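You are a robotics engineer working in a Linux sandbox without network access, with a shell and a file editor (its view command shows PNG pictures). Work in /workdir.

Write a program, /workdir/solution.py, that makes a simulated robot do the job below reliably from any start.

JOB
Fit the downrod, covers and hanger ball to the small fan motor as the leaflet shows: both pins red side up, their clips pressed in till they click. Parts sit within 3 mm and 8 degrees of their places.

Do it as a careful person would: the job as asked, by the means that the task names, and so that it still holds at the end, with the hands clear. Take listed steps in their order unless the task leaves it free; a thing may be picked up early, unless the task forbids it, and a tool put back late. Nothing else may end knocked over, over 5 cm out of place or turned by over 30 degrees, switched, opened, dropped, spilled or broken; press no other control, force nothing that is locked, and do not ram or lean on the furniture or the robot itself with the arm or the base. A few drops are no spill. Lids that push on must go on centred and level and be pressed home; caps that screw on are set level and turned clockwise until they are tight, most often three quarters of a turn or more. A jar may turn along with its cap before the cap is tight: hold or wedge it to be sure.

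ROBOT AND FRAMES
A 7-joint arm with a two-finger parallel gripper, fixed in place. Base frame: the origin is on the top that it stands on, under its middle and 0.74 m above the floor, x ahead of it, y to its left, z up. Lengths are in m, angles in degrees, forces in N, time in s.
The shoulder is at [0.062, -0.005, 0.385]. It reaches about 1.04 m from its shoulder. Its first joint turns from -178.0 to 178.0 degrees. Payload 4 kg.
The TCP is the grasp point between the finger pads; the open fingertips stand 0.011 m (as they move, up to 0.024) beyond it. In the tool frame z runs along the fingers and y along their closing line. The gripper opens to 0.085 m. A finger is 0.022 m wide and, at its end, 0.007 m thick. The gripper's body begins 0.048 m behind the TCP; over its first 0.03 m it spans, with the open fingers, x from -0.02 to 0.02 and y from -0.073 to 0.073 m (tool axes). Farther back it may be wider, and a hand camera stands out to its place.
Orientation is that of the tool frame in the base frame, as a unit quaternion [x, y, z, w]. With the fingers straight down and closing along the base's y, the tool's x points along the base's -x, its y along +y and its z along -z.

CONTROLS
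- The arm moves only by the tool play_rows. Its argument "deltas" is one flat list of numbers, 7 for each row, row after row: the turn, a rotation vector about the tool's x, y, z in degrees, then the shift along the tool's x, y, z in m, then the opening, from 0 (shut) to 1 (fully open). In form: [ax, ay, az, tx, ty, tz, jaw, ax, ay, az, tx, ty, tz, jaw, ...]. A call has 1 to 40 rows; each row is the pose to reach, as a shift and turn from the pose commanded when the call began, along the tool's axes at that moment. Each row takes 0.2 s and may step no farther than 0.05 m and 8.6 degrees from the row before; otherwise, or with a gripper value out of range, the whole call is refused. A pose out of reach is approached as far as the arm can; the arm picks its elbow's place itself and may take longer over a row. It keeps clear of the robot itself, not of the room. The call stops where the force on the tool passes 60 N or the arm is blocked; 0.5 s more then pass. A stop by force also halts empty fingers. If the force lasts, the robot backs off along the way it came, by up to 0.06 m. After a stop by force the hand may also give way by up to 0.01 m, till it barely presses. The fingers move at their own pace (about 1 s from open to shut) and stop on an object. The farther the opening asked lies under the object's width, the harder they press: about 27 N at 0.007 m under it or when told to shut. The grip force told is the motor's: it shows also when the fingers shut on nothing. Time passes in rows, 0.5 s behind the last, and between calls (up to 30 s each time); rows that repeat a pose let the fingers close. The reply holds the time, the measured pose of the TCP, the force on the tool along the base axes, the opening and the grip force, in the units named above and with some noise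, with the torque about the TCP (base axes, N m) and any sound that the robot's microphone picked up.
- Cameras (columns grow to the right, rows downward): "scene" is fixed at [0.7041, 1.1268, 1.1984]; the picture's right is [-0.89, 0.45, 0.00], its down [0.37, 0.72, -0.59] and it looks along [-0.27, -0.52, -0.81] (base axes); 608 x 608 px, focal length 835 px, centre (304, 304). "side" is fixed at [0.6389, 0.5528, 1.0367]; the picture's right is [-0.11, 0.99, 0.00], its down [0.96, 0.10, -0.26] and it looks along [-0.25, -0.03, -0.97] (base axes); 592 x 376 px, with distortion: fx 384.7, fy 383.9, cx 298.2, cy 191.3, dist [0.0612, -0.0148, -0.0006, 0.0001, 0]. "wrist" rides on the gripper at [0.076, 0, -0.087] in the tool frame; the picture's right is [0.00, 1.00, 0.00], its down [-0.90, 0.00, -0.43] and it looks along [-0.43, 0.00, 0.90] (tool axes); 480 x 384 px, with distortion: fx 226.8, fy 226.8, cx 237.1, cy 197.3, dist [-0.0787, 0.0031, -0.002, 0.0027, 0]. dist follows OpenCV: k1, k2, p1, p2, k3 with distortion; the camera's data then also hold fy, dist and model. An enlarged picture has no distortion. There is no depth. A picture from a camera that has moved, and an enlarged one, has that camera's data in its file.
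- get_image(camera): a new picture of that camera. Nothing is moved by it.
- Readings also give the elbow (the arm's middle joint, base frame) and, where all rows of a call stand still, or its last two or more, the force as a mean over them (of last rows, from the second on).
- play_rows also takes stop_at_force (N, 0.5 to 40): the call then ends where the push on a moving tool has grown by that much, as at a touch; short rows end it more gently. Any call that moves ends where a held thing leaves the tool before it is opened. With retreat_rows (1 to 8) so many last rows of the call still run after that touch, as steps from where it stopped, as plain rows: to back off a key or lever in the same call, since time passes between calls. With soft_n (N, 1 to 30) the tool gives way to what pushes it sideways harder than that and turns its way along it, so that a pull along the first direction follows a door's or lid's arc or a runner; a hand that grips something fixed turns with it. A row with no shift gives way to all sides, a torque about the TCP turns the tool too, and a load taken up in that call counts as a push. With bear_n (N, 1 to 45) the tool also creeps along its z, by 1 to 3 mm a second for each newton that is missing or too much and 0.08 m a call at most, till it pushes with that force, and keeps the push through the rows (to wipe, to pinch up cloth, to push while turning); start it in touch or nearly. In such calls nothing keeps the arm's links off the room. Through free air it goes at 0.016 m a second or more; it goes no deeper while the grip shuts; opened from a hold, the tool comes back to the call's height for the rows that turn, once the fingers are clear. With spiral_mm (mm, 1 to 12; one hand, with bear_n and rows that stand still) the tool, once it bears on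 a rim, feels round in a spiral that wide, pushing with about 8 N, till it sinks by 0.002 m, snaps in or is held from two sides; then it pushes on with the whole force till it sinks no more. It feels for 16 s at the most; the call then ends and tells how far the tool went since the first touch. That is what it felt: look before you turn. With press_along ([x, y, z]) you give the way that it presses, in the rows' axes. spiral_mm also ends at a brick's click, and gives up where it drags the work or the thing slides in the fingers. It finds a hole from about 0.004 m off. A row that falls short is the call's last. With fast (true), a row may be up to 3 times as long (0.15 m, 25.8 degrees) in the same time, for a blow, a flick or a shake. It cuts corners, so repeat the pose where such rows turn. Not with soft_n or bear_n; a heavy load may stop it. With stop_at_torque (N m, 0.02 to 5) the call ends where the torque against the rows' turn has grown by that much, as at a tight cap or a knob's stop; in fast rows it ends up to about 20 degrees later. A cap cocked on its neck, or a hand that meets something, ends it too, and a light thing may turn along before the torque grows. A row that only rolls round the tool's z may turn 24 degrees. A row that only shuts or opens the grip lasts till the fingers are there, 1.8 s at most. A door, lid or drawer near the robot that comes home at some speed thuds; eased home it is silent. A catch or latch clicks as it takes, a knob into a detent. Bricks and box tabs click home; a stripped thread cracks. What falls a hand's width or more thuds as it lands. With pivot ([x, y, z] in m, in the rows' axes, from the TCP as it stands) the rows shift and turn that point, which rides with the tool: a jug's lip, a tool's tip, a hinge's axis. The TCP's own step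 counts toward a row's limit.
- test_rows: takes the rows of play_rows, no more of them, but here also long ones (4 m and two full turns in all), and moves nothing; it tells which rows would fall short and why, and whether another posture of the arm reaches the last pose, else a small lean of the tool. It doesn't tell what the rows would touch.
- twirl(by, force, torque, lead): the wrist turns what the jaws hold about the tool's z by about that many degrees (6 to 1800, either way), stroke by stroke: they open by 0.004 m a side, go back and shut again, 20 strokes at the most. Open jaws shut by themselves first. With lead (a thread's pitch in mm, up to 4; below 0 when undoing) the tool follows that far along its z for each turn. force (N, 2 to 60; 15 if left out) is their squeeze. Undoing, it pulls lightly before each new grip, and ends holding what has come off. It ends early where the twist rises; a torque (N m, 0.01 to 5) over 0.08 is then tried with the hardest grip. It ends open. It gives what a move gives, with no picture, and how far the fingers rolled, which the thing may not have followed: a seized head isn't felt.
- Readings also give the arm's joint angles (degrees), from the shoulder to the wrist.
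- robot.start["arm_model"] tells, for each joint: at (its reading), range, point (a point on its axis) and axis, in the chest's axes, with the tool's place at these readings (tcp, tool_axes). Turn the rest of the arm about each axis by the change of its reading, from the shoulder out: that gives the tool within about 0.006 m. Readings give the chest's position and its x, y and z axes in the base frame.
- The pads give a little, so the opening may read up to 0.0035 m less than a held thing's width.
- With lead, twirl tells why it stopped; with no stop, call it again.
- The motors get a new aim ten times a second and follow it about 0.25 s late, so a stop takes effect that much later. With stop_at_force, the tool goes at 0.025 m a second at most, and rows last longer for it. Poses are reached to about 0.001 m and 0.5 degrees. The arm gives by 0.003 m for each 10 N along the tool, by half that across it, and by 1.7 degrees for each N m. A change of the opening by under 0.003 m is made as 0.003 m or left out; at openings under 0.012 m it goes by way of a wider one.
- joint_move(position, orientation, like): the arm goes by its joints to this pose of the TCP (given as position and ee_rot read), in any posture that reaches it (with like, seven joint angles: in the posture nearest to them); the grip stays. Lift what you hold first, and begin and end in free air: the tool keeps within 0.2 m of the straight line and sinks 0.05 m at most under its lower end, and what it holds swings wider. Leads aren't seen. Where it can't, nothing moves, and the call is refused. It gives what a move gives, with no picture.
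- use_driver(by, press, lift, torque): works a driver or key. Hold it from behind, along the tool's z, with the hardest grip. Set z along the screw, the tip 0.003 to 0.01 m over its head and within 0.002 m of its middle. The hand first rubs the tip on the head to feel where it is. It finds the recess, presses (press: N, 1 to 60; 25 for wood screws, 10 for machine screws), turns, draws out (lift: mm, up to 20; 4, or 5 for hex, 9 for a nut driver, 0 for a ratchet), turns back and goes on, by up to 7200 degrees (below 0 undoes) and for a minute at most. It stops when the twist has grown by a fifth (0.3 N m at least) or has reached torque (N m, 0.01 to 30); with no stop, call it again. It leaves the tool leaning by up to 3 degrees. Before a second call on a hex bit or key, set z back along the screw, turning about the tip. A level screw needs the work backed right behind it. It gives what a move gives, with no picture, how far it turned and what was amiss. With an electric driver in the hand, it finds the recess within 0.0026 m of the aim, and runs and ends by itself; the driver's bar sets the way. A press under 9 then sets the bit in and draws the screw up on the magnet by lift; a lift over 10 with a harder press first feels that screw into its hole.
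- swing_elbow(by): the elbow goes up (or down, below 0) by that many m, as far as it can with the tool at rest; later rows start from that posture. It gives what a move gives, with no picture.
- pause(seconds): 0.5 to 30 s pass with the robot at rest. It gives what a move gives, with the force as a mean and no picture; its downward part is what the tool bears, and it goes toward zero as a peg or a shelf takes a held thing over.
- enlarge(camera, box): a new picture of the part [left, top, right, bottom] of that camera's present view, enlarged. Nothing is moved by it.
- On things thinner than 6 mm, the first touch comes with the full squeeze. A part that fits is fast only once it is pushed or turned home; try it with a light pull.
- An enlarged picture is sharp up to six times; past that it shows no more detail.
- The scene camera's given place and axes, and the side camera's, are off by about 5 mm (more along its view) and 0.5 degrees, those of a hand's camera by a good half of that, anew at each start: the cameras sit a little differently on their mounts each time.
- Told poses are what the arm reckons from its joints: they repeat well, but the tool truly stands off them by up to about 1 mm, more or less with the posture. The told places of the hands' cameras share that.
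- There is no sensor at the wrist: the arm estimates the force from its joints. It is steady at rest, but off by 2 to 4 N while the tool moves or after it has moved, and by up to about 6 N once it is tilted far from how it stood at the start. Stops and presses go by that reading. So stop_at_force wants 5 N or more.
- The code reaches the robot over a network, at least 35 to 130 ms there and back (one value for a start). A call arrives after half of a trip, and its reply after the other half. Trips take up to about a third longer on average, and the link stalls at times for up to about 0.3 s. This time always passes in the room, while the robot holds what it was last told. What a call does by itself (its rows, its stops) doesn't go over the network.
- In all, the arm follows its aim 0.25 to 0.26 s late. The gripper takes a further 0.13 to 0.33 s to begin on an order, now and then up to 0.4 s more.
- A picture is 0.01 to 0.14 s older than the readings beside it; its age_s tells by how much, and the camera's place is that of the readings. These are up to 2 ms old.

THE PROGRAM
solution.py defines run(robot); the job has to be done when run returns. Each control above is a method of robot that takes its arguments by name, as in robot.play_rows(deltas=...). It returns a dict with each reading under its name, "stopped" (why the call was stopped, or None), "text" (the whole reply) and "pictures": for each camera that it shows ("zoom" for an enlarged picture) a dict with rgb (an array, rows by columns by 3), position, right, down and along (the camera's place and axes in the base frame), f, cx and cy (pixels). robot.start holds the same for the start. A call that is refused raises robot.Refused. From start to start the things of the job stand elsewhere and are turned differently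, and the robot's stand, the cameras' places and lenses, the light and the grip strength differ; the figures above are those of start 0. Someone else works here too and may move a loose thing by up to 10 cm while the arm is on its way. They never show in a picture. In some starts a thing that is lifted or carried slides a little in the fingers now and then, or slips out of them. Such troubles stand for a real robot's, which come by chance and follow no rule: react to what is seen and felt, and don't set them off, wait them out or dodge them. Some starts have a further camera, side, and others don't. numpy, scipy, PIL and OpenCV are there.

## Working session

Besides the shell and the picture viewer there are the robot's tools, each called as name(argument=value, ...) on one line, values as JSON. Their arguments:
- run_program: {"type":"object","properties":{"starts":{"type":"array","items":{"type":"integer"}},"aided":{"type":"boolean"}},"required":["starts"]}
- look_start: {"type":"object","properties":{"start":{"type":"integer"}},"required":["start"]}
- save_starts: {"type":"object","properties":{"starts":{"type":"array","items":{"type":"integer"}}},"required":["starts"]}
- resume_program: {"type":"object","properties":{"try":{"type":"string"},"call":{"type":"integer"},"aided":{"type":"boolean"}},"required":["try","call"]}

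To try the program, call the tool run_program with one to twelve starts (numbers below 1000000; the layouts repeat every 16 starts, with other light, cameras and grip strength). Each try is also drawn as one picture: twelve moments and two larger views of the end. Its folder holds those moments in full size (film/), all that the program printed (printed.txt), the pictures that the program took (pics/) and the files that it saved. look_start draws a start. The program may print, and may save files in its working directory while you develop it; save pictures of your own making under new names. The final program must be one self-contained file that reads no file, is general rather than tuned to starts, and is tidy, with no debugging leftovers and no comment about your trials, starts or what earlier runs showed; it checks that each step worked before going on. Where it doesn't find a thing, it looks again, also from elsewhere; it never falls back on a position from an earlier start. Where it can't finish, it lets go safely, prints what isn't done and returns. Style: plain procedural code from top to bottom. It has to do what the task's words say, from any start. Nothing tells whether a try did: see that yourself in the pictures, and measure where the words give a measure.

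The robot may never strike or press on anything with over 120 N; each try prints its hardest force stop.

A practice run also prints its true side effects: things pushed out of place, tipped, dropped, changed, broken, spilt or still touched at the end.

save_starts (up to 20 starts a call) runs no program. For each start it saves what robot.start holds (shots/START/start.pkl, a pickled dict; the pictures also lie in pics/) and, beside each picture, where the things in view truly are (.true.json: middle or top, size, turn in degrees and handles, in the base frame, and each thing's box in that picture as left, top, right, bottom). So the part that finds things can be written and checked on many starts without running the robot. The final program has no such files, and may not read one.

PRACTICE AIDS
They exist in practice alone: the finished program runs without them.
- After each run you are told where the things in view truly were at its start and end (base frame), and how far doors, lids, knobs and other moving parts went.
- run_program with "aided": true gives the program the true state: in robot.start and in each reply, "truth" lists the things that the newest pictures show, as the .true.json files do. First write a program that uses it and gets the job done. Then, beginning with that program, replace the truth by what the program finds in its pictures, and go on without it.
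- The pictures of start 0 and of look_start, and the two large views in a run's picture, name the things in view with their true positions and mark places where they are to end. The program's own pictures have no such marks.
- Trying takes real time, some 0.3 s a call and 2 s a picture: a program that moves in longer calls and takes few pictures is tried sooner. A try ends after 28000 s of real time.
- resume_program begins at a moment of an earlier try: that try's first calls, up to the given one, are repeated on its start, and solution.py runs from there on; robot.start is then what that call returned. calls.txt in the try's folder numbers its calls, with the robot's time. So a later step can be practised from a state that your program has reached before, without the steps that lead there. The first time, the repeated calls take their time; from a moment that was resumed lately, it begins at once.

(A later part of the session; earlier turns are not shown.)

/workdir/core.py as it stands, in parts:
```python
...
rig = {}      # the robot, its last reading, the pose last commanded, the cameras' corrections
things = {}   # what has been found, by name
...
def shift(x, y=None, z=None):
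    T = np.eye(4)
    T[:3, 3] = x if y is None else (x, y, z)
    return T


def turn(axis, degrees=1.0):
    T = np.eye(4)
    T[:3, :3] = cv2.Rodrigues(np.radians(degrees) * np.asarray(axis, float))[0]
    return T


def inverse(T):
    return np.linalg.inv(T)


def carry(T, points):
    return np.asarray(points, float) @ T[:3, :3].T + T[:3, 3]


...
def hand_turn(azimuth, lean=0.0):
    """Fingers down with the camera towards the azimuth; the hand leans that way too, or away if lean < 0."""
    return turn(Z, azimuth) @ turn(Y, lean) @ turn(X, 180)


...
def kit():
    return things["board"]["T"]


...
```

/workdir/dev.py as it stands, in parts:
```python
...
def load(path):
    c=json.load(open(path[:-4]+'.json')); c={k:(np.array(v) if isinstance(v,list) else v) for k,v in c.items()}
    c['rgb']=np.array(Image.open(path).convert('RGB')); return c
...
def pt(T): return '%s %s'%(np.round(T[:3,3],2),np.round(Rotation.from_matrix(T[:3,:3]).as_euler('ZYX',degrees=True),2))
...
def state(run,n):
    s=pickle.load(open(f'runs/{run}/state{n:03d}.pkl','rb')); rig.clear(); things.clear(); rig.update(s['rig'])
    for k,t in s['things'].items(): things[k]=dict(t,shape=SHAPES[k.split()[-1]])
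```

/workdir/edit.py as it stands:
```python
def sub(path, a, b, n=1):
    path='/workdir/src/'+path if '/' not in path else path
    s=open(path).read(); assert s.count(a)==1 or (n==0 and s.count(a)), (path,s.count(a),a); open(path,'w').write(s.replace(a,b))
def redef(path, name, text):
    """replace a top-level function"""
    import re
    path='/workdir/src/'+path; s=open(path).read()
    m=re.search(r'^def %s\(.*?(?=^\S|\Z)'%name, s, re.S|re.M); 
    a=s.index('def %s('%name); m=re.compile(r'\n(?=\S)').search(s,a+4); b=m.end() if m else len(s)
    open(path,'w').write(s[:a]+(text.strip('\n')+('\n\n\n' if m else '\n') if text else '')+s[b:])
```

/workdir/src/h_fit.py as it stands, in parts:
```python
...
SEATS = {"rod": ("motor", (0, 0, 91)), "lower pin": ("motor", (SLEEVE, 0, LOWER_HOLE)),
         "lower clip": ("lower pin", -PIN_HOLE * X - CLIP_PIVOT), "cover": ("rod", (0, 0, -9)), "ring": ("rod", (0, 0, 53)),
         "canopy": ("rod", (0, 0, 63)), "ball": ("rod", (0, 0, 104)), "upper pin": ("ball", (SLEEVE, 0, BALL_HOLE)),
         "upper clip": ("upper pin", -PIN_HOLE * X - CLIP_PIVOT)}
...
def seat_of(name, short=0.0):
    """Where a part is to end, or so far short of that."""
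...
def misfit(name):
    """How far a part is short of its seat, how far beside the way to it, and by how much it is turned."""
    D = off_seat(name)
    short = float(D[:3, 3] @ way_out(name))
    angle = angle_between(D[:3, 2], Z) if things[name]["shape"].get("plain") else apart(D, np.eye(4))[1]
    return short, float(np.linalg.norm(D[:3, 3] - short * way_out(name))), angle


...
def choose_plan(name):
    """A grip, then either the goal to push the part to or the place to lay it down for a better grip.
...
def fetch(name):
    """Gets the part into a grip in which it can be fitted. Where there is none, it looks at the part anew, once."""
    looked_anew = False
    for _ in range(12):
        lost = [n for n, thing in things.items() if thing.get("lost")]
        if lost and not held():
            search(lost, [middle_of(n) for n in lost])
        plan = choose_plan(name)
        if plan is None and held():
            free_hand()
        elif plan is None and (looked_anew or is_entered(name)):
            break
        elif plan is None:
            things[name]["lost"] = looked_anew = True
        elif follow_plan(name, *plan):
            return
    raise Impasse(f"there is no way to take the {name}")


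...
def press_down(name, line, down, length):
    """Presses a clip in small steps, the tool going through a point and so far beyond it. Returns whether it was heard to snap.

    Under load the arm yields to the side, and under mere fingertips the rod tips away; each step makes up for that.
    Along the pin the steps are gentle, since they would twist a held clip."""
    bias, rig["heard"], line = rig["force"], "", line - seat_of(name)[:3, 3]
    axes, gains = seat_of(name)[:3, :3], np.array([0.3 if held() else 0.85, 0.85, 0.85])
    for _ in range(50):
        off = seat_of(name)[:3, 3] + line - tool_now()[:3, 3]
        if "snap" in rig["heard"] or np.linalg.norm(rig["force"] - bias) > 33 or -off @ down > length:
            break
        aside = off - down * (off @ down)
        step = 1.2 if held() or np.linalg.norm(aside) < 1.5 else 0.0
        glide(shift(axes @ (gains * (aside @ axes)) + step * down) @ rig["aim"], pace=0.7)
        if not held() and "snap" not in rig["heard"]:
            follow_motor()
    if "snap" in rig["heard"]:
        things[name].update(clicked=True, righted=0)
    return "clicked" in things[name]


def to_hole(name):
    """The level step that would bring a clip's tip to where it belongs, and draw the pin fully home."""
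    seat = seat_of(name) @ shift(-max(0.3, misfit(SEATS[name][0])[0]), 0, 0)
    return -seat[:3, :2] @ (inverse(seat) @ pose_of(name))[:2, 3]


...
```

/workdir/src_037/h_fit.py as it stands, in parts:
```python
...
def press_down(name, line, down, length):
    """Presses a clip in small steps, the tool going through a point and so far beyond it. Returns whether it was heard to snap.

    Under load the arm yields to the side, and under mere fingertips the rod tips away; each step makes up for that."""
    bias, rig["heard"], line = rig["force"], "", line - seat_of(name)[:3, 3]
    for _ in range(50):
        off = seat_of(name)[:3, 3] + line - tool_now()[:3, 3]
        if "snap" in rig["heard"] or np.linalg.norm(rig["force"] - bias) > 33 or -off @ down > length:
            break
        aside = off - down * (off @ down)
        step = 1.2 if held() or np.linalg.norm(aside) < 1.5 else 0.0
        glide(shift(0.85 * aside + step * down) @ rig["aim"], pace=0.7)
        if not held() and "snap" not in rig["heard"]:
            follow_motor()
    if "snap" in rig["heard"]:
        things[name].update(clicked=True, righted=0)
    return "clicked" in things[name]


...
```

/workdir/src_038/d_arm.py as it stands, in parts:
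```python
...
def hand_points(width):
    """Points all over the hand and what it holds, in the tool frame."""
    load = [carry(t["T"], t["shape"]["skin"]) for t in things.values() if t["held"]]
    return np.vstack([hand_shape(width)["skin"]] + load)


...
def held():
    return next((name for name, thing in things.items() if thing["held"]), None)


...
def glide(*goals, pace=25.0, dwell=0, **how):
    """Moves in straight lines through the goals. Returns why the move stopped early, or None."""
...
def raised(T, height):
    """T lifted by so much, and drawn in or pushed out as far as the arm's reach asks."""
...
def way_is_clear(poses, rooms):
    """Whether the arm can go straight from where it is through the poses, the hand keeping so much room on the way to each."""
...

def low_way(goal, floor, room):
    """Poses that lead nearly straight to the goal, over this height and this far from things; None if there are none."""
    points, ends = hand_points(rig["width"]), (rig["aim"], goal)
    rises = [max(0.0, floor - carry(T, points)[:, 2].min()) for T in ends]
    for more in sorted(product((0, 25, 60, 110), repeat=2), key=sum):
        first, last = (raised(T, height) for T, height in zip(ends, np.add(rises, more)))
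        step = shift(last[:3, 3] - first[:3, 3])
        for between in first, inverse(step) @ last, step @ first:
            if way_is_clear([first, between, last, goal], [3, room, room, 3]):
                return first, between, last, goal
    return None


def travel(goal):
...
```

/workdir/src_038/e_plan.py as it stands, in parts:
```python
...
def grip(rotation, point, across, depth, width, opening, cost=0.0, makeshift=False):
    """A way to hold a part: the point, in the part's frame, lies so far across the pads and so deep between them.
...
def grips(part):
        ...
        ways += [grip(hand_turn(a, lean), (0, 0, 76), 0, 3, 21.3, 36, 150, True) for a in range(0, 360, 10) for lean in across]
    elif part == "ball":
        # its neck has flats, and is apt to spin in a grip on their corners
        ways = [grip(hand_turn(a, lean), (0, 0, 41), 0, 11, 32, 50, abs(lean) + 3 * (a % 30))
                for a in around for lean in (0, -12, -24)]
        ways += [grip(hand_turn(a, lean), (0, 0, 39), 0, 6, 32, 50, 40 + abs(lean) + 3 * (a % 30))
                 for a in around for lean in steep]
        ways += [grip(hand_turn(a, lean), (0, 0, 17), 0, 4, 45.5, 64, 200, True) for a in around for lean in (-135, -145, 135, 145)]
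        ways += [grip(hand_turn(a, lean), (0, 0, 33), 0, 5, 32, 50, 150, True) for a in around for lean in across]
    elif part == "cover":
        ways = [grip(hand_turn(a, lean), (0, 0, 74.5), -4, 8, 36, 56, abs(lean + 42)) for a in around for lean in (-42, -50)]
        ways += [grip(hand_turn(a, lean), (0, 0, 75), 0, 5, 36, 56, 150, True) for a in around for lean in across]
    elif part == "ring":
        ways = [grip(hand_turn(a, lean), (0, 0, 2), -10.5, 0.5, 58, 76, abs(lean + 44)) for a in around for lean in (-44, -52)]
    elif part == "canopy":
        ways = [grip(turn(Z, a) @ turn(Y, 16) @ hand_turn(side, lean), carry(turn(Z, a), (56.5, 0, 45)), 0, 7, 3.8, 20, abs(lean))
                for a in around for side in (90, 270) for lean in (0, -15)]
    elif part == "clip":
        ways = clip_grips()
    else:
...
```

```bash
cd /workdir && cat > e1.py <<'EOF'
from edit import *
sub('h_fit.py','''    Under load the arm yields to the side, and under mere fingertips the rod tips away; each step makes up for that.
    Along the pin the steps are gentle, since they would twist a held clip."""
    bias, rig["heard"], line = rig["force"], "", line - seat_of(name)[:3, 3]
    axes, gains = seat_of(name)[:3, :3], np.array([0.3 if held() else 0.85, 0.85, 0.85])
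''','''    Under load the arm yields to the side, and under mere fingertips the rod tips away; each step makes up for that."""
    bias, rig["heard"], line = rig["force"], "", line - seat_of(name)[:3, 3]
''')
sub('h_fit.py','glide(shift(axes @ (gains * (aside @ axes)) + step * down) @ rig["aim"], pace=0.7)','glide(shift(0.85 * aside + step * down) @ rig["aim"], pace=0.7)')
sub('h_fit.py','shift(-max(0.3, misfit(SEATS[name][0])[0]), 0, 0)','shift(-max(0.45, misfit(SEATS[name][0])[0]), 0, 0)')
sub('h_fit.py','''    looked_anew = False
    for _ in range(12):
''','''    for fitted in filter(is_done, ("cover", "ring", "canopy")):   # their seats on the rod are known better than they are seen
        things[fitted]["T"] = seat_of(fitted)
    looked_anew = False
    for _ in range(12):
''')
redef('d_arm.py','low_way','''
def low_way(goal, floor, room):
    """Poses that lead up, across and down to the goal, over this height and this far from things; None if there are none."""
    points, ends = hand_points(rig["width"]), (rig["aim"], goal)
    heights = [carry(T, points)[:, 2].min() for T in ends]
    for more in (0, 25, 60, 110):
        first, last = (raised(T, max(floor, *heights) + more - height) for T, height in zip(ends, heights))
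        step = shift(last[:3, 3] - first[:3, 3])
        for between in first, inverse(step) @ last, step @ first:
            if way_is_clear([first, between, last, goal], [3, room, room, 3]):
                return first, between, last, goal
    return None
''')
sub('e_plan.py','''for a in around for lean in across]
    elif part == "ring":''','''for a in around for lean in across]
        ways += [grip(turn(Z, a) @ turn(Y, 168) @ hand_turn(side, lean), carry(turn(Z, a), (41, 0, 5)), 0, 6, 3.8, 20, 200, True)
                 for a in around for side in (90, 270) for lean in (0, -20, -40)]
    elif part == "ring":''')
EOF
python3 e1.py && ./build.sh t/full.py && cat t/mock.py | head -80; cat dev.py | head -80
```

```text
# kinematic dry run of the whole job on true layouts: perfect vision, joint_move always follows `like`
import sys,time,core
from dev import *
class Mock:
    class Refused(Exception): pass
    def reply(s,T,q,w=None):
        s.T,s.q=T,q
        return {'position':T[:3,3]/1000,'ee_rot':Rotation.from_matrix(T[:3,:3]).as_quat(),'width':s.w/1000,'joint angles':q,'force':[0,0,0],'stopped':None,'heard':'snap'}
    def joint_move(s,position,like,orientation):
        T=shift(np.array(position)*1000); T[:3,:3]=Rotation.from_quat(orientation).as_matrix(); q=np.array(like)
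        P=[chain(x)[0] for x in np.linspace(s.q,q,12)]
        s.notes.append((max(p[2,3] for p in P),max(p[2,2] for p in P),np.abs(q-s.q).max(),held(),np.round(q).astype(int)))
        return s.reply(T,q)
    def play_rows(s,deltas,**k):
        T0,q=s.T,s.q
        for r in np.reshape(deltas,(-1,7)):
            T=T0@shift(r[3:6]*1000)@turn(r[:3]); q2=settle_near(T,q)
            if q2 is None or beyond_range(q2,-0.5).any(): s.bad.append((s.step,None if q2 is None else np.round(q2).astype(int)))
            q=q if q2 is None else q2
            if s.step in SEATS:
                w1=max(r[6]*85,s.hold)
                c=min(hand_room(T,w,[s.step]) for w in np.linspace(s.w,w1,1 if abs(w1-s.w)<1 else 8))
                if c<s.least.get(s.step,(9,))[0]: s.least[s.step]=(round(c,1),sys._getframe(2).f_code.co_name,sys._getframe(3).f_code.co_name)
        s.w=max(r[6]*85,s.hold)
        return s.reply(T,q)
    def pause(s,seconds): return s.reply(s.T,s.q)
core.observe=lambda *a,**k: 0.9
core.both_cameras=lambda *a: [None,None]
core.likeliest=lambda v,n,g,**k:(0,0,g[0])
core.best_fit=lambda *a,**k:(0.9,[])
core.recognise=lambda *a,**k: True
_share=core.share_in_sight
core.share_in_sight=lambda v,n: 1.0 if v is None else _share(v,n)
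_st=core.stations_of
def st(name):
    r=_st(name)
    if 'clip' in name and r[0][2]!=44: print('   ',name,'station',r[0],core.shows_clip(name,[s for s in r if s[0]<0]),'cam',np.round(carry(inverse(kit()),camera_pose(rig['cameras']['scene'])[:3,3])))
    if name=='ball': print('    ball stations',len(r))
    return r
core.stations_of=st
_pt=core.plan_taking
def pt_(name,goals,*a):
    r=_pt(name,goals,*a)
    if r and (r[2] is not None or r[1]['short']): print('   ',name,'relay' if r[2] is not None else 'short',pt(inverse(kit())@r[2]) if r[2] is not None else '',('makeshift' if r[0]['makeshift'] else ''),'w %.0f'%r[0]['width'],pt(r[0]['T']))
    return r
core.plan_taking=pt_
_pick=core.pick
def pick(name,way):
    m=rig['robot']; m.hold=0; m.next=way['width']; return _pick(name,way)
core.pick=pick
_sj=core.set_jaws
def sj(o):
    m=rig['robot']
    if sys._getframe(1).f_code.co_name=='_pick' or sys._getframe(1).f_code.co_name=='pick': m.hold=m.next
    _sj(o)
core.set_jaws=sj
import os
def click_home(name):
    push(name,0 if not os.environ.get('WEAK') else 1.5,5)
    if not os.environ.get('WEAK'): things[name]['clicked']=True
    if os.environ.get('ROLL'): rig['roll_next']=True
_ic=core.inspect_clip
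def ic(name):
    _ic(name)
    if rig.pop('roll_next',0):
        pin=SEATS[name][0]; R=seat_of(pin)@turn(X,float(os.environ['ROLL']))@inverse(seat_of(pin))
        for n in (pin,name): things[n]['T']=R@things[n]['T']
core.inspect_clip=ic
_br=core.best_reach
def br(name,ways):
    w=_br(name,ways); print('   ',name,'reach',pt(w['T']),'cost %.0f'%w['cost']); return w
core.best_reach=br
_pd=core.press_down
def pd(name,line,down,length):
    glide(shift(line+1.5*down-rig['tool'][:3,3])@rig['aim']); things[name]['clicked']=True; return True
core.sees_standing=lambda n,v: True
core.press_down=pd
core.click_home=click_home
_tl=core.low_way
def tl(g,floor,room):
import json,numpy as np,cv2
from PIL import Image
def load(path):
    c=json.load(open(path[:-4]+'.json')); c={k:(np.array(v) if isinstance(v,list) else v) for k,v in c.items()}
    c['rgb']=np.array(Image.open(path).convert('RGB')); return c
def pr(c,P):
    d=np.array(P)-c['position']; z=d@c['along']
    return np.stack([c['f']*(d@c['right'])/z+c['cx']-.5,c['f']*(d@c['down'])/z+c['cy']-.5],-1)
def rect(c,O,ex,ey,xr,yr,res=0.1,grid=5,shift=(0,0)):
    """rectified picture on a plane, mm grid"""
    xs=np.arange(xr[0],xr[1],res); ys=np.arange(yr[1],yr[0],-res)
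    X,Y=np.meshgrid(xs,ys); P=np.array(O)+(X[...,None]*np.array(ex)+Y[...,None]*np.array(ey))/1000
    uv=(pr(c,P)+shift).astype(np.float32); im=cv2.remap(c['rgb'],uv[...,0],uv[...,1],cv2.INTER_CUBIC)
    ov=im.copy()
    for x in range(int(np.ceil(xr[0]/grid))*grid,int(xr[1]),grid):
        u=int(round((x-xr[0])/res)); cv2.line(ov,(u,0),(u,len(ys)),(0,255,255),1); 
    for y in range(int(np.ceil(yr[0]/grid))*grid,int(yr[1]),grid):
        v=int(round((yr[1]-y)/res)); cv2.line(ov,(0,v),(len(xs),v),(0,255,255),1)
    im=cv2.addWeighted(im,.75,ov,.25,0)
    for x in range(int(np.ceil(xr[0]/grid))*grid,int(xr[1]),grid): cv2.putText(im,str(x),(int((x-xr[0])/res)+1,10),0,.35,(255,0,255))
    for y in range(int(np.ceil(yr[0]/grid))*grid,int(yr[1]),grid): cv2.putText(im,str(y),(0,int((yr[1]-y)/res)-1),0,.35,(255,0,255))
    return im
def tile(ims,cols,out):
    h=max(i.shape[0] for i in ims);w=max(i.shape[1] for i in ims)
    W=np.zeros((h*((len(ims)+cols-1)//cols),w*cols,3),np.uint8)
    for k,i in enumerate(ims): W[(k//cols)*h:(k//cols)*h+i.shape[0],(k%cols)*w:(k%cols)*w+i.shape[1]]=i
    Image.fromarray(W).save(out)
import pickle,core
from core import *
np.set_printoptions(precision=2,suppress=True,linewidth=200)
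def lenses(): return dict(wrist=estimate(np.eye(4),[3,3,4,.3,.3,.3]),scene=estimate(np.eye(4),[5,5,10,.5,.5,.5]))
def view(run,n,lens=None):
    d=pickle.load(open(f'runs/{run}/view{n:03d}.pkl','rb')); p=d['picture']; p['rgb']=cv2.imdecode(p['rgb'],1)
    if lens is None:
        lens=lenses()
        for k in lens: lens[k]['T']=d['lens'][k]
    if 'arm' not in rig: set_up(types.SimpleNamespace(start=pickle.load(open('shots/0/start.pkl','rb'))))
    if 'arm' in d: rig['arm']=d['arm']
    rig['joints']=d['joints'] if 'joints' in d else (postures(d['tool'],np.zeros(7)) or [np.zeros(7)])[0]
    rig.update(tool=d['tool'],width=d['width'],mount=d['mount'],lens=lens,drift=d.get('drift',np.eye(4)))
    v=make_view(p,d['camera']); v.update(id=n,things=d['things'],truth=d['truth'],call=d['call'],reading=d['tool']); return v
def draw(v,bodies=(),scale=1,others=(),text='',crop=None):
    im=cv2.resize(v['rgb'],None,fx=scale,fy=scale,interpolation=cv2.INTER_CUBIC if scale>1 else cv2.INTER_AREA)
    for b in bodies:
        P,T=outline(v,b,[o for o in others if o is not b])
        for u in (project(v,carry(placed(b,v),P))+.5)*scale-.5: im[min(int(round(u[1])),im.shape[0]-1),min(int(round(u[0])),im.shape[1]-1)]=(255,0,255)
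    if crop: im=np.ascontiguousarray(im[int(crop[1]*scale):int(crop[3]*scale),int(crop[0]*scale):int(crop[2]*scale)])
    cv2.putText(im,f"{v.get('id','')} {text}",(2,12),0,.45,(0,255,255)); return im
def pt(T): return '%s %s'%(np.round(T[:3,3],2),np.round(Rotation.from_matrix(T[:3,:3]).as_euler('ZYX',degrees=True),2))
from scipy.spatial import cKDTree
from scipy.optimize import least_squares
def refine(pairs,unknowns,par,rebuild,reaches=(6,4,3,2),others=(),psig=2.0):
    """joint fit of poses and shape parameters; rebuild(par) resets the bodies' shapes"""
    keys=list(par); p00=np.array([par[k] for k in keys],float)
    for reach in reaches:
        rebuild(par); obs=[]; pairs=[(v,b) for v,b in pairs if len(outline(v,b,[o for o in others if o is not b])[0])>3]
        for v,b in pairs:
            P,T=outline(v,b,[o for o in others if o is not b]); px,n=pixels_and_normals(v,b,P,T); o,c=nearest_edges(v,px,n,reach)
            obs.append((P,T,px+o[:,None]*n,n,np.sqrt(c)))
        T0=[u['T'].copy() for u in unknowns]; last=[None]
        def res(x):
            if last[0] is None or np.any(last[0]!=x[:len(keys)]):
                par.update(zip(keys,x)); rebuild(par); last[0]=x[:len(keys)].copy()
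            out=[(x[:len(keys)]-p00)/psig]
            for i,u in enumerate(unknowns):
                d=x[len(keys)+6*i:][:6]; u['T']=T0[i]@shift(d[:3])@turn(d[3:]); E=inverse(u['prior'])@u['T']; out.append(np.r_[E[:3,3],turn_vector(E)]/u['spread'])
            for (v,b),(P,T,t,n,c) in zip(pairs,obs):
                Q,U=edges_from(b['shape'],carry(inverse(placed(b,v)),eye_pose(v)[:3,3]))
                j=cKDTree(np.c_[Q,3*U]).query(np.c_[P,3*T])[1]
                Q=Q[j]+U[j]*np.sum((P-Q[j])*U[j],1)[:,None]
                r=np.sum((project(v,carry(placed(b,v),Q))-t)*n,1); s=0.4*reach
                out.append(c*r/np.sqrt(1+(r/s)**2))
            return np.concatenate(out)
        x=np.r_[[par[k] for k in keys],np.zeros(6*len(unknowns))]
        for it in range(3):
            r=res(x); J=np.array([(res(x+0.004*e)-r)/0.004 for e in np.eye(len(x))]).T
            d=np.linalg.lstsq(J,-r,rcond=None)[0]
            x=min((x+a*d for a in (0,.1,.3,.6,1)),key=lambda y:np.sum(res(y)**2))
        res(x)
    print({k:round(float(v),2) for k,v in par.items()},np.array([support(v,b,others) for v,b in pairs]))
```

```bash
cd /workdir && sed -n 80,140p t/mock.py; sed -n 80,130p dev.py; ls runs/038_start276 | tail -8; grep -n "TROUBLE\|PLAN cover\|RECOGNISE cover" runs/038_start276/log.txt | tail -14 | cut -c1-200
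```

```text
def tl(g,floor,room):
    t=time.process_time(); a=carry(inverse(kit()),rig['aim'][:3,3]); r=_tl(g,floor,room); print('    low',held(),r and [int(T[2,3]) for T in r],a.round(),carry(inverse(kit()),g[:3,3]).round(),'turn %.0f'%apart(g,rig['aim'])[1],'cpu %.0f'%(time.process_time()-t)); return r
core.low_way=tl
_le=core.leave_the_edge
def le(name):
    a=carry(inverse(kit()),middle_of(name)); _le(name); b=carry(inverse(kit()),middle_of(name))
    if a[1]<-127: print('    edge',name,a[:2].round(),b[:2].round())
core.leave_the_edge=le
for n in map(int,sys.argv[1:]):
    world(n); m=Mock(); m.T,m.q,m.w,m.hold,m.notes,m.bad=rig['tool'],rig['joints'],85,0,[],[]; rig['robot']=m; m.least={}
    for a,b in (('pin 1','lower pin'),('pin 2','upper pin'),('clip 1','lower clip'),('clip 2','upper clip')): things[b]=things.pop(a)
    t=time.process_time(); print("layout",n,flush=True)
    try:
        m.step='over'; over(-230,-50)
        for name in SEATS:
            m.step=name; m.notes=[]; fit_part(name)
            for z,up,dq,h,q in m.notes:
                if up>-0.2 or dq>250 or (h and z>450): print('   ',name,'held' if h else 'free','z %.0f up %.2f dq %.0f'%(z,up,dq),q)
    except Trouble as e: print('   FAILED',name,e)
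    print('   least',{k:v for k,v in m.least.items() if v[0]<1})
    seen=set(); print('   bad',[b for b in m.bad if not (b[0] in seen or seen.add(b[0]))],'cpu %.0f'%(time.process_time()-t),flush=True)
    print({k:round(float(v),2) for k,v in par.items()},np.array([support(v,b,others) for v,b in pairs]))

import types,glob
def truth_of(n):
    tr={}
    for f in sorted(glob.glob(f'shots/{n}/pics/*.true.json')):
        for t in json.load(open(f))['things']: tr[(t['name'],tuple(t['centre']))]=t
    return list(tr.values())
def true_things(tr):
    out={}
    rod=[t for t in tr if 'short' in t['name']][0]
    K=shift(rod['centre'][0]*1000,rod['centre'][1]*1000,0)@turn(Z,rod['yaw']-25)@shift(-175,-65,0)
    for n in ('motor','board','holders'): out[n]=estimate(K,[1,1,.4,.05,.05,.3],SHAPES[n])
    k=0
    for t in tr:
        n=t['name'].split()[-1].replace('downrod','rod'); T=shift(np.array(t['centre'])*1000)@turn(Z,t['yaw'])
        if n=='pin':
            k+=1; R=turn(Y,-t['tilt']) if t['tilt']<60 else turn(Y,-5)@turn(X,90)
            out['pin %d'%k]=estimate(T@R@shift(16,0,0),[1]*6,SHAPES['pin'])
        elif n in ('rod','cover','ring','canopy','ball'):
            if t['tilt']>2: T=shift(T[:3,3])@turn(K[:3,0],t['tilt'])
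            out[n]=estimate(T@shift(0,0,-SHAPES[n]['bound'][0][2]),[1]*6,SHAPES[n])
    for i,(x,y) in enumerate(CLIP_BLOCKS): out['clip %d'%(i+1)]=estimate(K@shift(x,y-3.5,13.2)@turn(X,1.),[1]*6,SHAPES['clip'])
    return out
def world(n):
    st=pickle.load(open(f'shots/{n}/start.pkl','rb')); set_up(types.SimpleNamespace(start=st)); things.update(true_things(truth_of(n))); return st
def state(run,n):
    s=pickle.load(open(f'runs/{run}/state{n:03d}.pkl','rb')); rig.clear(); things.clear(); rig.update(s['rig'])
    for k,t in s['things'].items(): things[k]=dict(t,shape=SHAPES[k.split()[-1]])
view121.pkl
view122.pkl
view123.pkl
view124.pkl
view125.pkl
view126.pkl
view127.pkl
view128.pkl
514:TROUBLE the cover slipped out of the fingers
530:RECOGNISE cover False True [100.6   1.   51.9] [-175.    83.5 -179.9] cpu 3
536:RECOGNISE cover True True [153.   67.2  51.9] [ 74.9  83.5 180. ] cpu 2
537:PLAN cover cpu 0 None
538:PLAN cover cpu 3 None
552:RECOGNISE cover False True [98.2 -1.3 51.9] [ 180.    83.5 -179.9] cpu 2
558:RECOGNISE cover False True [128.2 -13.5  51.9] [-105.    83.5 -180. ] cpu 2
564:RECOGNISE cover False True [-102.1  -85.3   51.9] [ -90.1   83.5 -180. ] cpu 2
570:RECOGNISE cover False True [117.5  31.3  51.9] [ 160.    83.5 -180. ] cpu 3
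583:RECOGNISE cover False True [134.7  24.4  51.9] [ 115.    83.5 -180. ] cpu 2
589:RECOGNISE cover True True [140.  -10.2  51.9] [ -90.1   83.5 -180. ] cpu 3
590:PLAN cover cpu 0 None
591:PLAN cover cpu 4 None
592:TROUBLE there is no way to take the cover
```

```bash
cd /workdir && cat > t/wedge.py <<'EOF'
import time,glob,core
from dev import *
run='038_start276'
n=max(int(f[-7:-4]) for f in glob.glob(f'runs/{run}/state*.pkl')); state(run,n)
d=pickle.load(open(f'runs/{run}/view128.pkl','rb'))
for k,(T,h) in d['things'].items(): things[k].update(T=T,held=h)
rig.update(joints=d['joints'],tool=d['tool'],aim=d['tool'],width=d['width'])
print(pt(inverse(kit())@things['cover']['T']))
t=time.time(); p=choose_plan('cover'); print(time.time()-t)
print(p and (pt(p[0]['T']),p[0]['width'],p[0]['cost'],p[1] is not None,p[2] is not None and pt(inverse(kit())@p[2]), pt(inverse(kit())@things['cover']['T']@p[0]['T'])))
EOF
python3 -m t.wedge; (python3 -m t.mock 0 1 2 3 > m1.txt 2>&1 &) ; python3 -m t.mock 4 5 6 7 > m2.txt 2>&1; sleep 20; cat m1.txt m2.txt | cut -c1-170
```

```text
[145.89  -6.27  71.51] [ -51.29   51.51 -159.87]
24.227208375930786
('[-22.94 -39.37  -8.95] [-24.9   38.96 -15.51]', 3.8, 200, False, '[-154.88   15.79   51.92] [ 54.9   83.5  179.96]', '[174.15  12.65 103.14] [ -46.04    6.58 -163.69]')
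Still running in the background as job /tmp/bash_jobs.1000/a79bc63fe978 (pid 19333).
```

```bash
cd /workdir; cat m1.txt m2.txt | grep -v "^    edge" | cut -c1-150 | awk '/low /{ if ($3=="None") print; else n++; next} {print}'; grep -c "low " m1.txt m2.txt; grep "low " m1.txt | head -24 | cut -c1-150
```

```text
layout 0
    lower pin short   w 12 [18.61  0.   18.61] [  0.  18. 180.]
    ball stations 5
   least {'lower pin': (0.4, 'push', 'push_through'), 'lower clip': (-0.4, 'set_jaws', 'sj'), 'ring': (0.6, 'push', 'slide_home'), 'upper pin': (0.4, 
   bad [] cpu 116
layout 1
    lower pin relay [  65.06 -145.44   16.51] [-160.    -6.6    0. ]  w 12 [ 0.98 -0.   21.27] [180.  12. 180.]
    low ring None [-131. -115.   77.] [ -6.   0. 287.] turn 84 cpu 0
    ring held z 485 up -0.25 dq 107 [-35   9   9 130   0 -35   0]
    ring held z 485 up -0.25 dq 107 [-56  10   0 129 107 -37 -65]
    ball stations 5
   least {'lower pin': (0.4, 'push', 'push_through'), 'lower clip': (-0.4, 'set_jaws', 'sj'), 'ring': (0.6, 'push', 'slide_home'), 'upper pin': (0.4, 
   bad [] cpu 122
layout 2
    lower clip free z 562 up -0.15 dq 74 [-35  43 -32  69 -74  36  -6]
    lower clip free z 556 up -0.17 dq 74 [ -1  62   0  21   0 102   1]
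    ball stations 5
   least {'lower pin': (0.2, 'set_jaws', 'sj'), 'lower clip': (-0.4, 'set_jaws', 'sj'), 'ring': (0.6, 'push', 'slide_home'), 'upper pin': (0.4, 'push'
   bad [] cpu 100
layout 3
    lower pin relay [  95.83 -141.39   16.51] [-5.  -6.6 -0. ] makeshift w 11 [  5.5  -12.93  25.36] [-90.  25. 180.]
    ball stations 5
   least {'lower pin': (0.4, 'push', 'push_through'), 'lower clip': (-0.6, 'set_jaws', 'sj'), 'ring': (0.6, 'push', 'slide_home'), 'upper pin': (0.4, 
   bad [] cpu 107
layout 4
    low ring None [-134. -112.   76.] [ -4.   4. 287.] turn 20 cpu 0
    ball stations 5
    upper pin relay [  81.39 -155.83   16.51] [-85.   -6.6   0. ] makeshift w 11 [  5.5  -19.83  21.25] [ 90. -45. 180.]
   least {'lower pin': (0.4, 'push', 'push_through'), 'lower clip': (-0.4, 'set_jaws', 'sj'), 'ring': (0.6, 'push', 'slide_home'), 'upper pin': (0.4, 
   bad [] cpu 132
layout 5
    lower pin relay [  95.35 -135.89   16.51] [15.  -6.6  0. ]  w 12 [11.5   0.   21.75] [  0.   0. 180.]
    ball stations 5
    upper pin relay [  93.06 -149.14   15.42] [-35.  -5.  90.]  w 14 [11.5  23.24 -0.  ] [ 0.  0. 90.]
    upper pin relay [  91.24 -151.24   16.51] [-45.   -6.6   0. ] makeshift w 11 [ 5.5  21.25 19.83] [-90. -45. 180.]
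   least {'lower pin': (0.4, 'push', 'push_through'), 'lower clip': (-0.4, 'set_jaws', 'sj'), 'ring': (0.6, 'push', 'slide_home'), 'upper pin': (0.4, 
   bad [] cpu 154
layout 6
    lower pin relay [ 115.35 -115.89   16.51] [15.  -6.6  0. ]  w 12 [11.5   0.   21.75] [  0.   0. 180.]
    ball stations 5
    upper pin relay [  68.76 -128.76   16.51] [135.   -6.6   0. ] makeshift w 11 [ 5.5  17.14 22.73] [ 90.  35. 180.]
   least {'lower pin': (0.4, 'push', 'push_through'), 'lower clip': (-0.4, 'set_jaws', 'sj'), 'ring': (0.6, 'push', 'slide_home'), 'upper pin': (0.4, 
   bad [] cpu 160
layout 7
    lower pin relay [  64.35 -142.76   16.51] [-170.    -6.6    0. ]  w 12 [ 0.98 -0.   21.27] [180.  12. 180.]
    ball stations 5
   least {'lower pin': (0.4, 'push', 'push_through'), 'lower clip': (-0.4, 'set_jaws', 'sj'), 'ring': (0.6, 'push', 'slide_home'), 'upper pin': (0.4, 
   bad [] cpu 86
m1.txt:38
m2.txt:43
    low rod [301, 301, 301, 301] [175.  65. 203.] [ -0.   0. 302.] turn 25 cpu 0
    low lower pin [165, 156, 156, 125] [210. 113.  83.] [ 93.   0. 126.] turn 143 cpu 2
    low lower clip [212, 212, 212, 187] [-145.  -91.  105.] [-52.  25. 187.] turn 1 cpu 1
    low cover [353, 353, 353, 353] [177. -16. 141.] [ -8.   5. 354.] turn 2 cpu 1
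    low ring [286, 286, 286, 286] [-269. -102.   77.] [ -5.   3. 287.] turn 47 cpu 1
    low canopy [325, 325, 325, 325] [-145.   56.  116.] [  0.  61. 325.] turn 97 cpu 0
    low ball [319, 319, 319, 319] [273.  56. 108.] [-48.  -0. 320.] turn 30 cpu 0
    low upper pin [318, 318, 306, 246] [148. -90.  84.] [ 90.  -0. 246.] turn 83 cpu 2
    low upper clip [317, 317, 317, 317] [-205. -111.  115.] [-52.   5. 317.] turn 1 cpu 0
    low rod [301, 301, 301, 301] [175.  65. 203.] [  0.   0. 302.] turn 25 cpu 0
    low lower pin [82, 82, 82, 82] [ 111. -110.   82.] [  66. -145.   83.] turn 44 cpu 0
    low lower pin [158, 158, 157, 125] [ 132. -121.   82.] [ 95.   0. 125.] turn 160 cpu 1
    low lower clip [212, 212, 212, 187] [-145.  -91.  105.] [-52.  25. 187.] turn 1 cpu 1
    low cover [355, 355, 355, 355] [ 355. -102.  143.] [  0.   7. 355.] turn 66 cpu 0
    low ring None [-131. -115.   77.] [ -6.   0. 287.] turn 84 cpu 0
    low canopy [325, 325, 325, 325] [-192.   -8.  116.] [  0.  61. 325.] turn 135 cpu 0
    low ball [320, 320, 320, 320] [275.  55. 108.] [-45.   0. 320.] turn 30 cpu 0
    low upper pin [308, 308, 307, 247] [308.  -6.  84.] [ 86.   0. 248.] turn 51 cpu 2
    low upper clip [317, 317, 317, 317] [-205. -111.  115.] [-52.   5. 317.] turn 1 cpu 0
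    low rod [301, 301, 301, 301] [175.  65. 203.] [ -0.   0. 302.] turn 25 cpu 0
    low lower pin [157, 157, 157, 125] [332.  73.  81.] [ 95.  -0. 125.] turn 100 cpu 1
    low lower clip [212, 212, 212, 187] [-145.  -91.  105.] [-52.  25. 187.] turn 1 cpu 1
    low cover [355, 355, 355, 355] [ 195. -115.  143.] [  7.  -2. 355.] turn 88 cpu 0
    low ring [286, 286, 286, 286] [-273.  -96.   77.] [  6.  -2. 287.] turn 13 cpu 1
```

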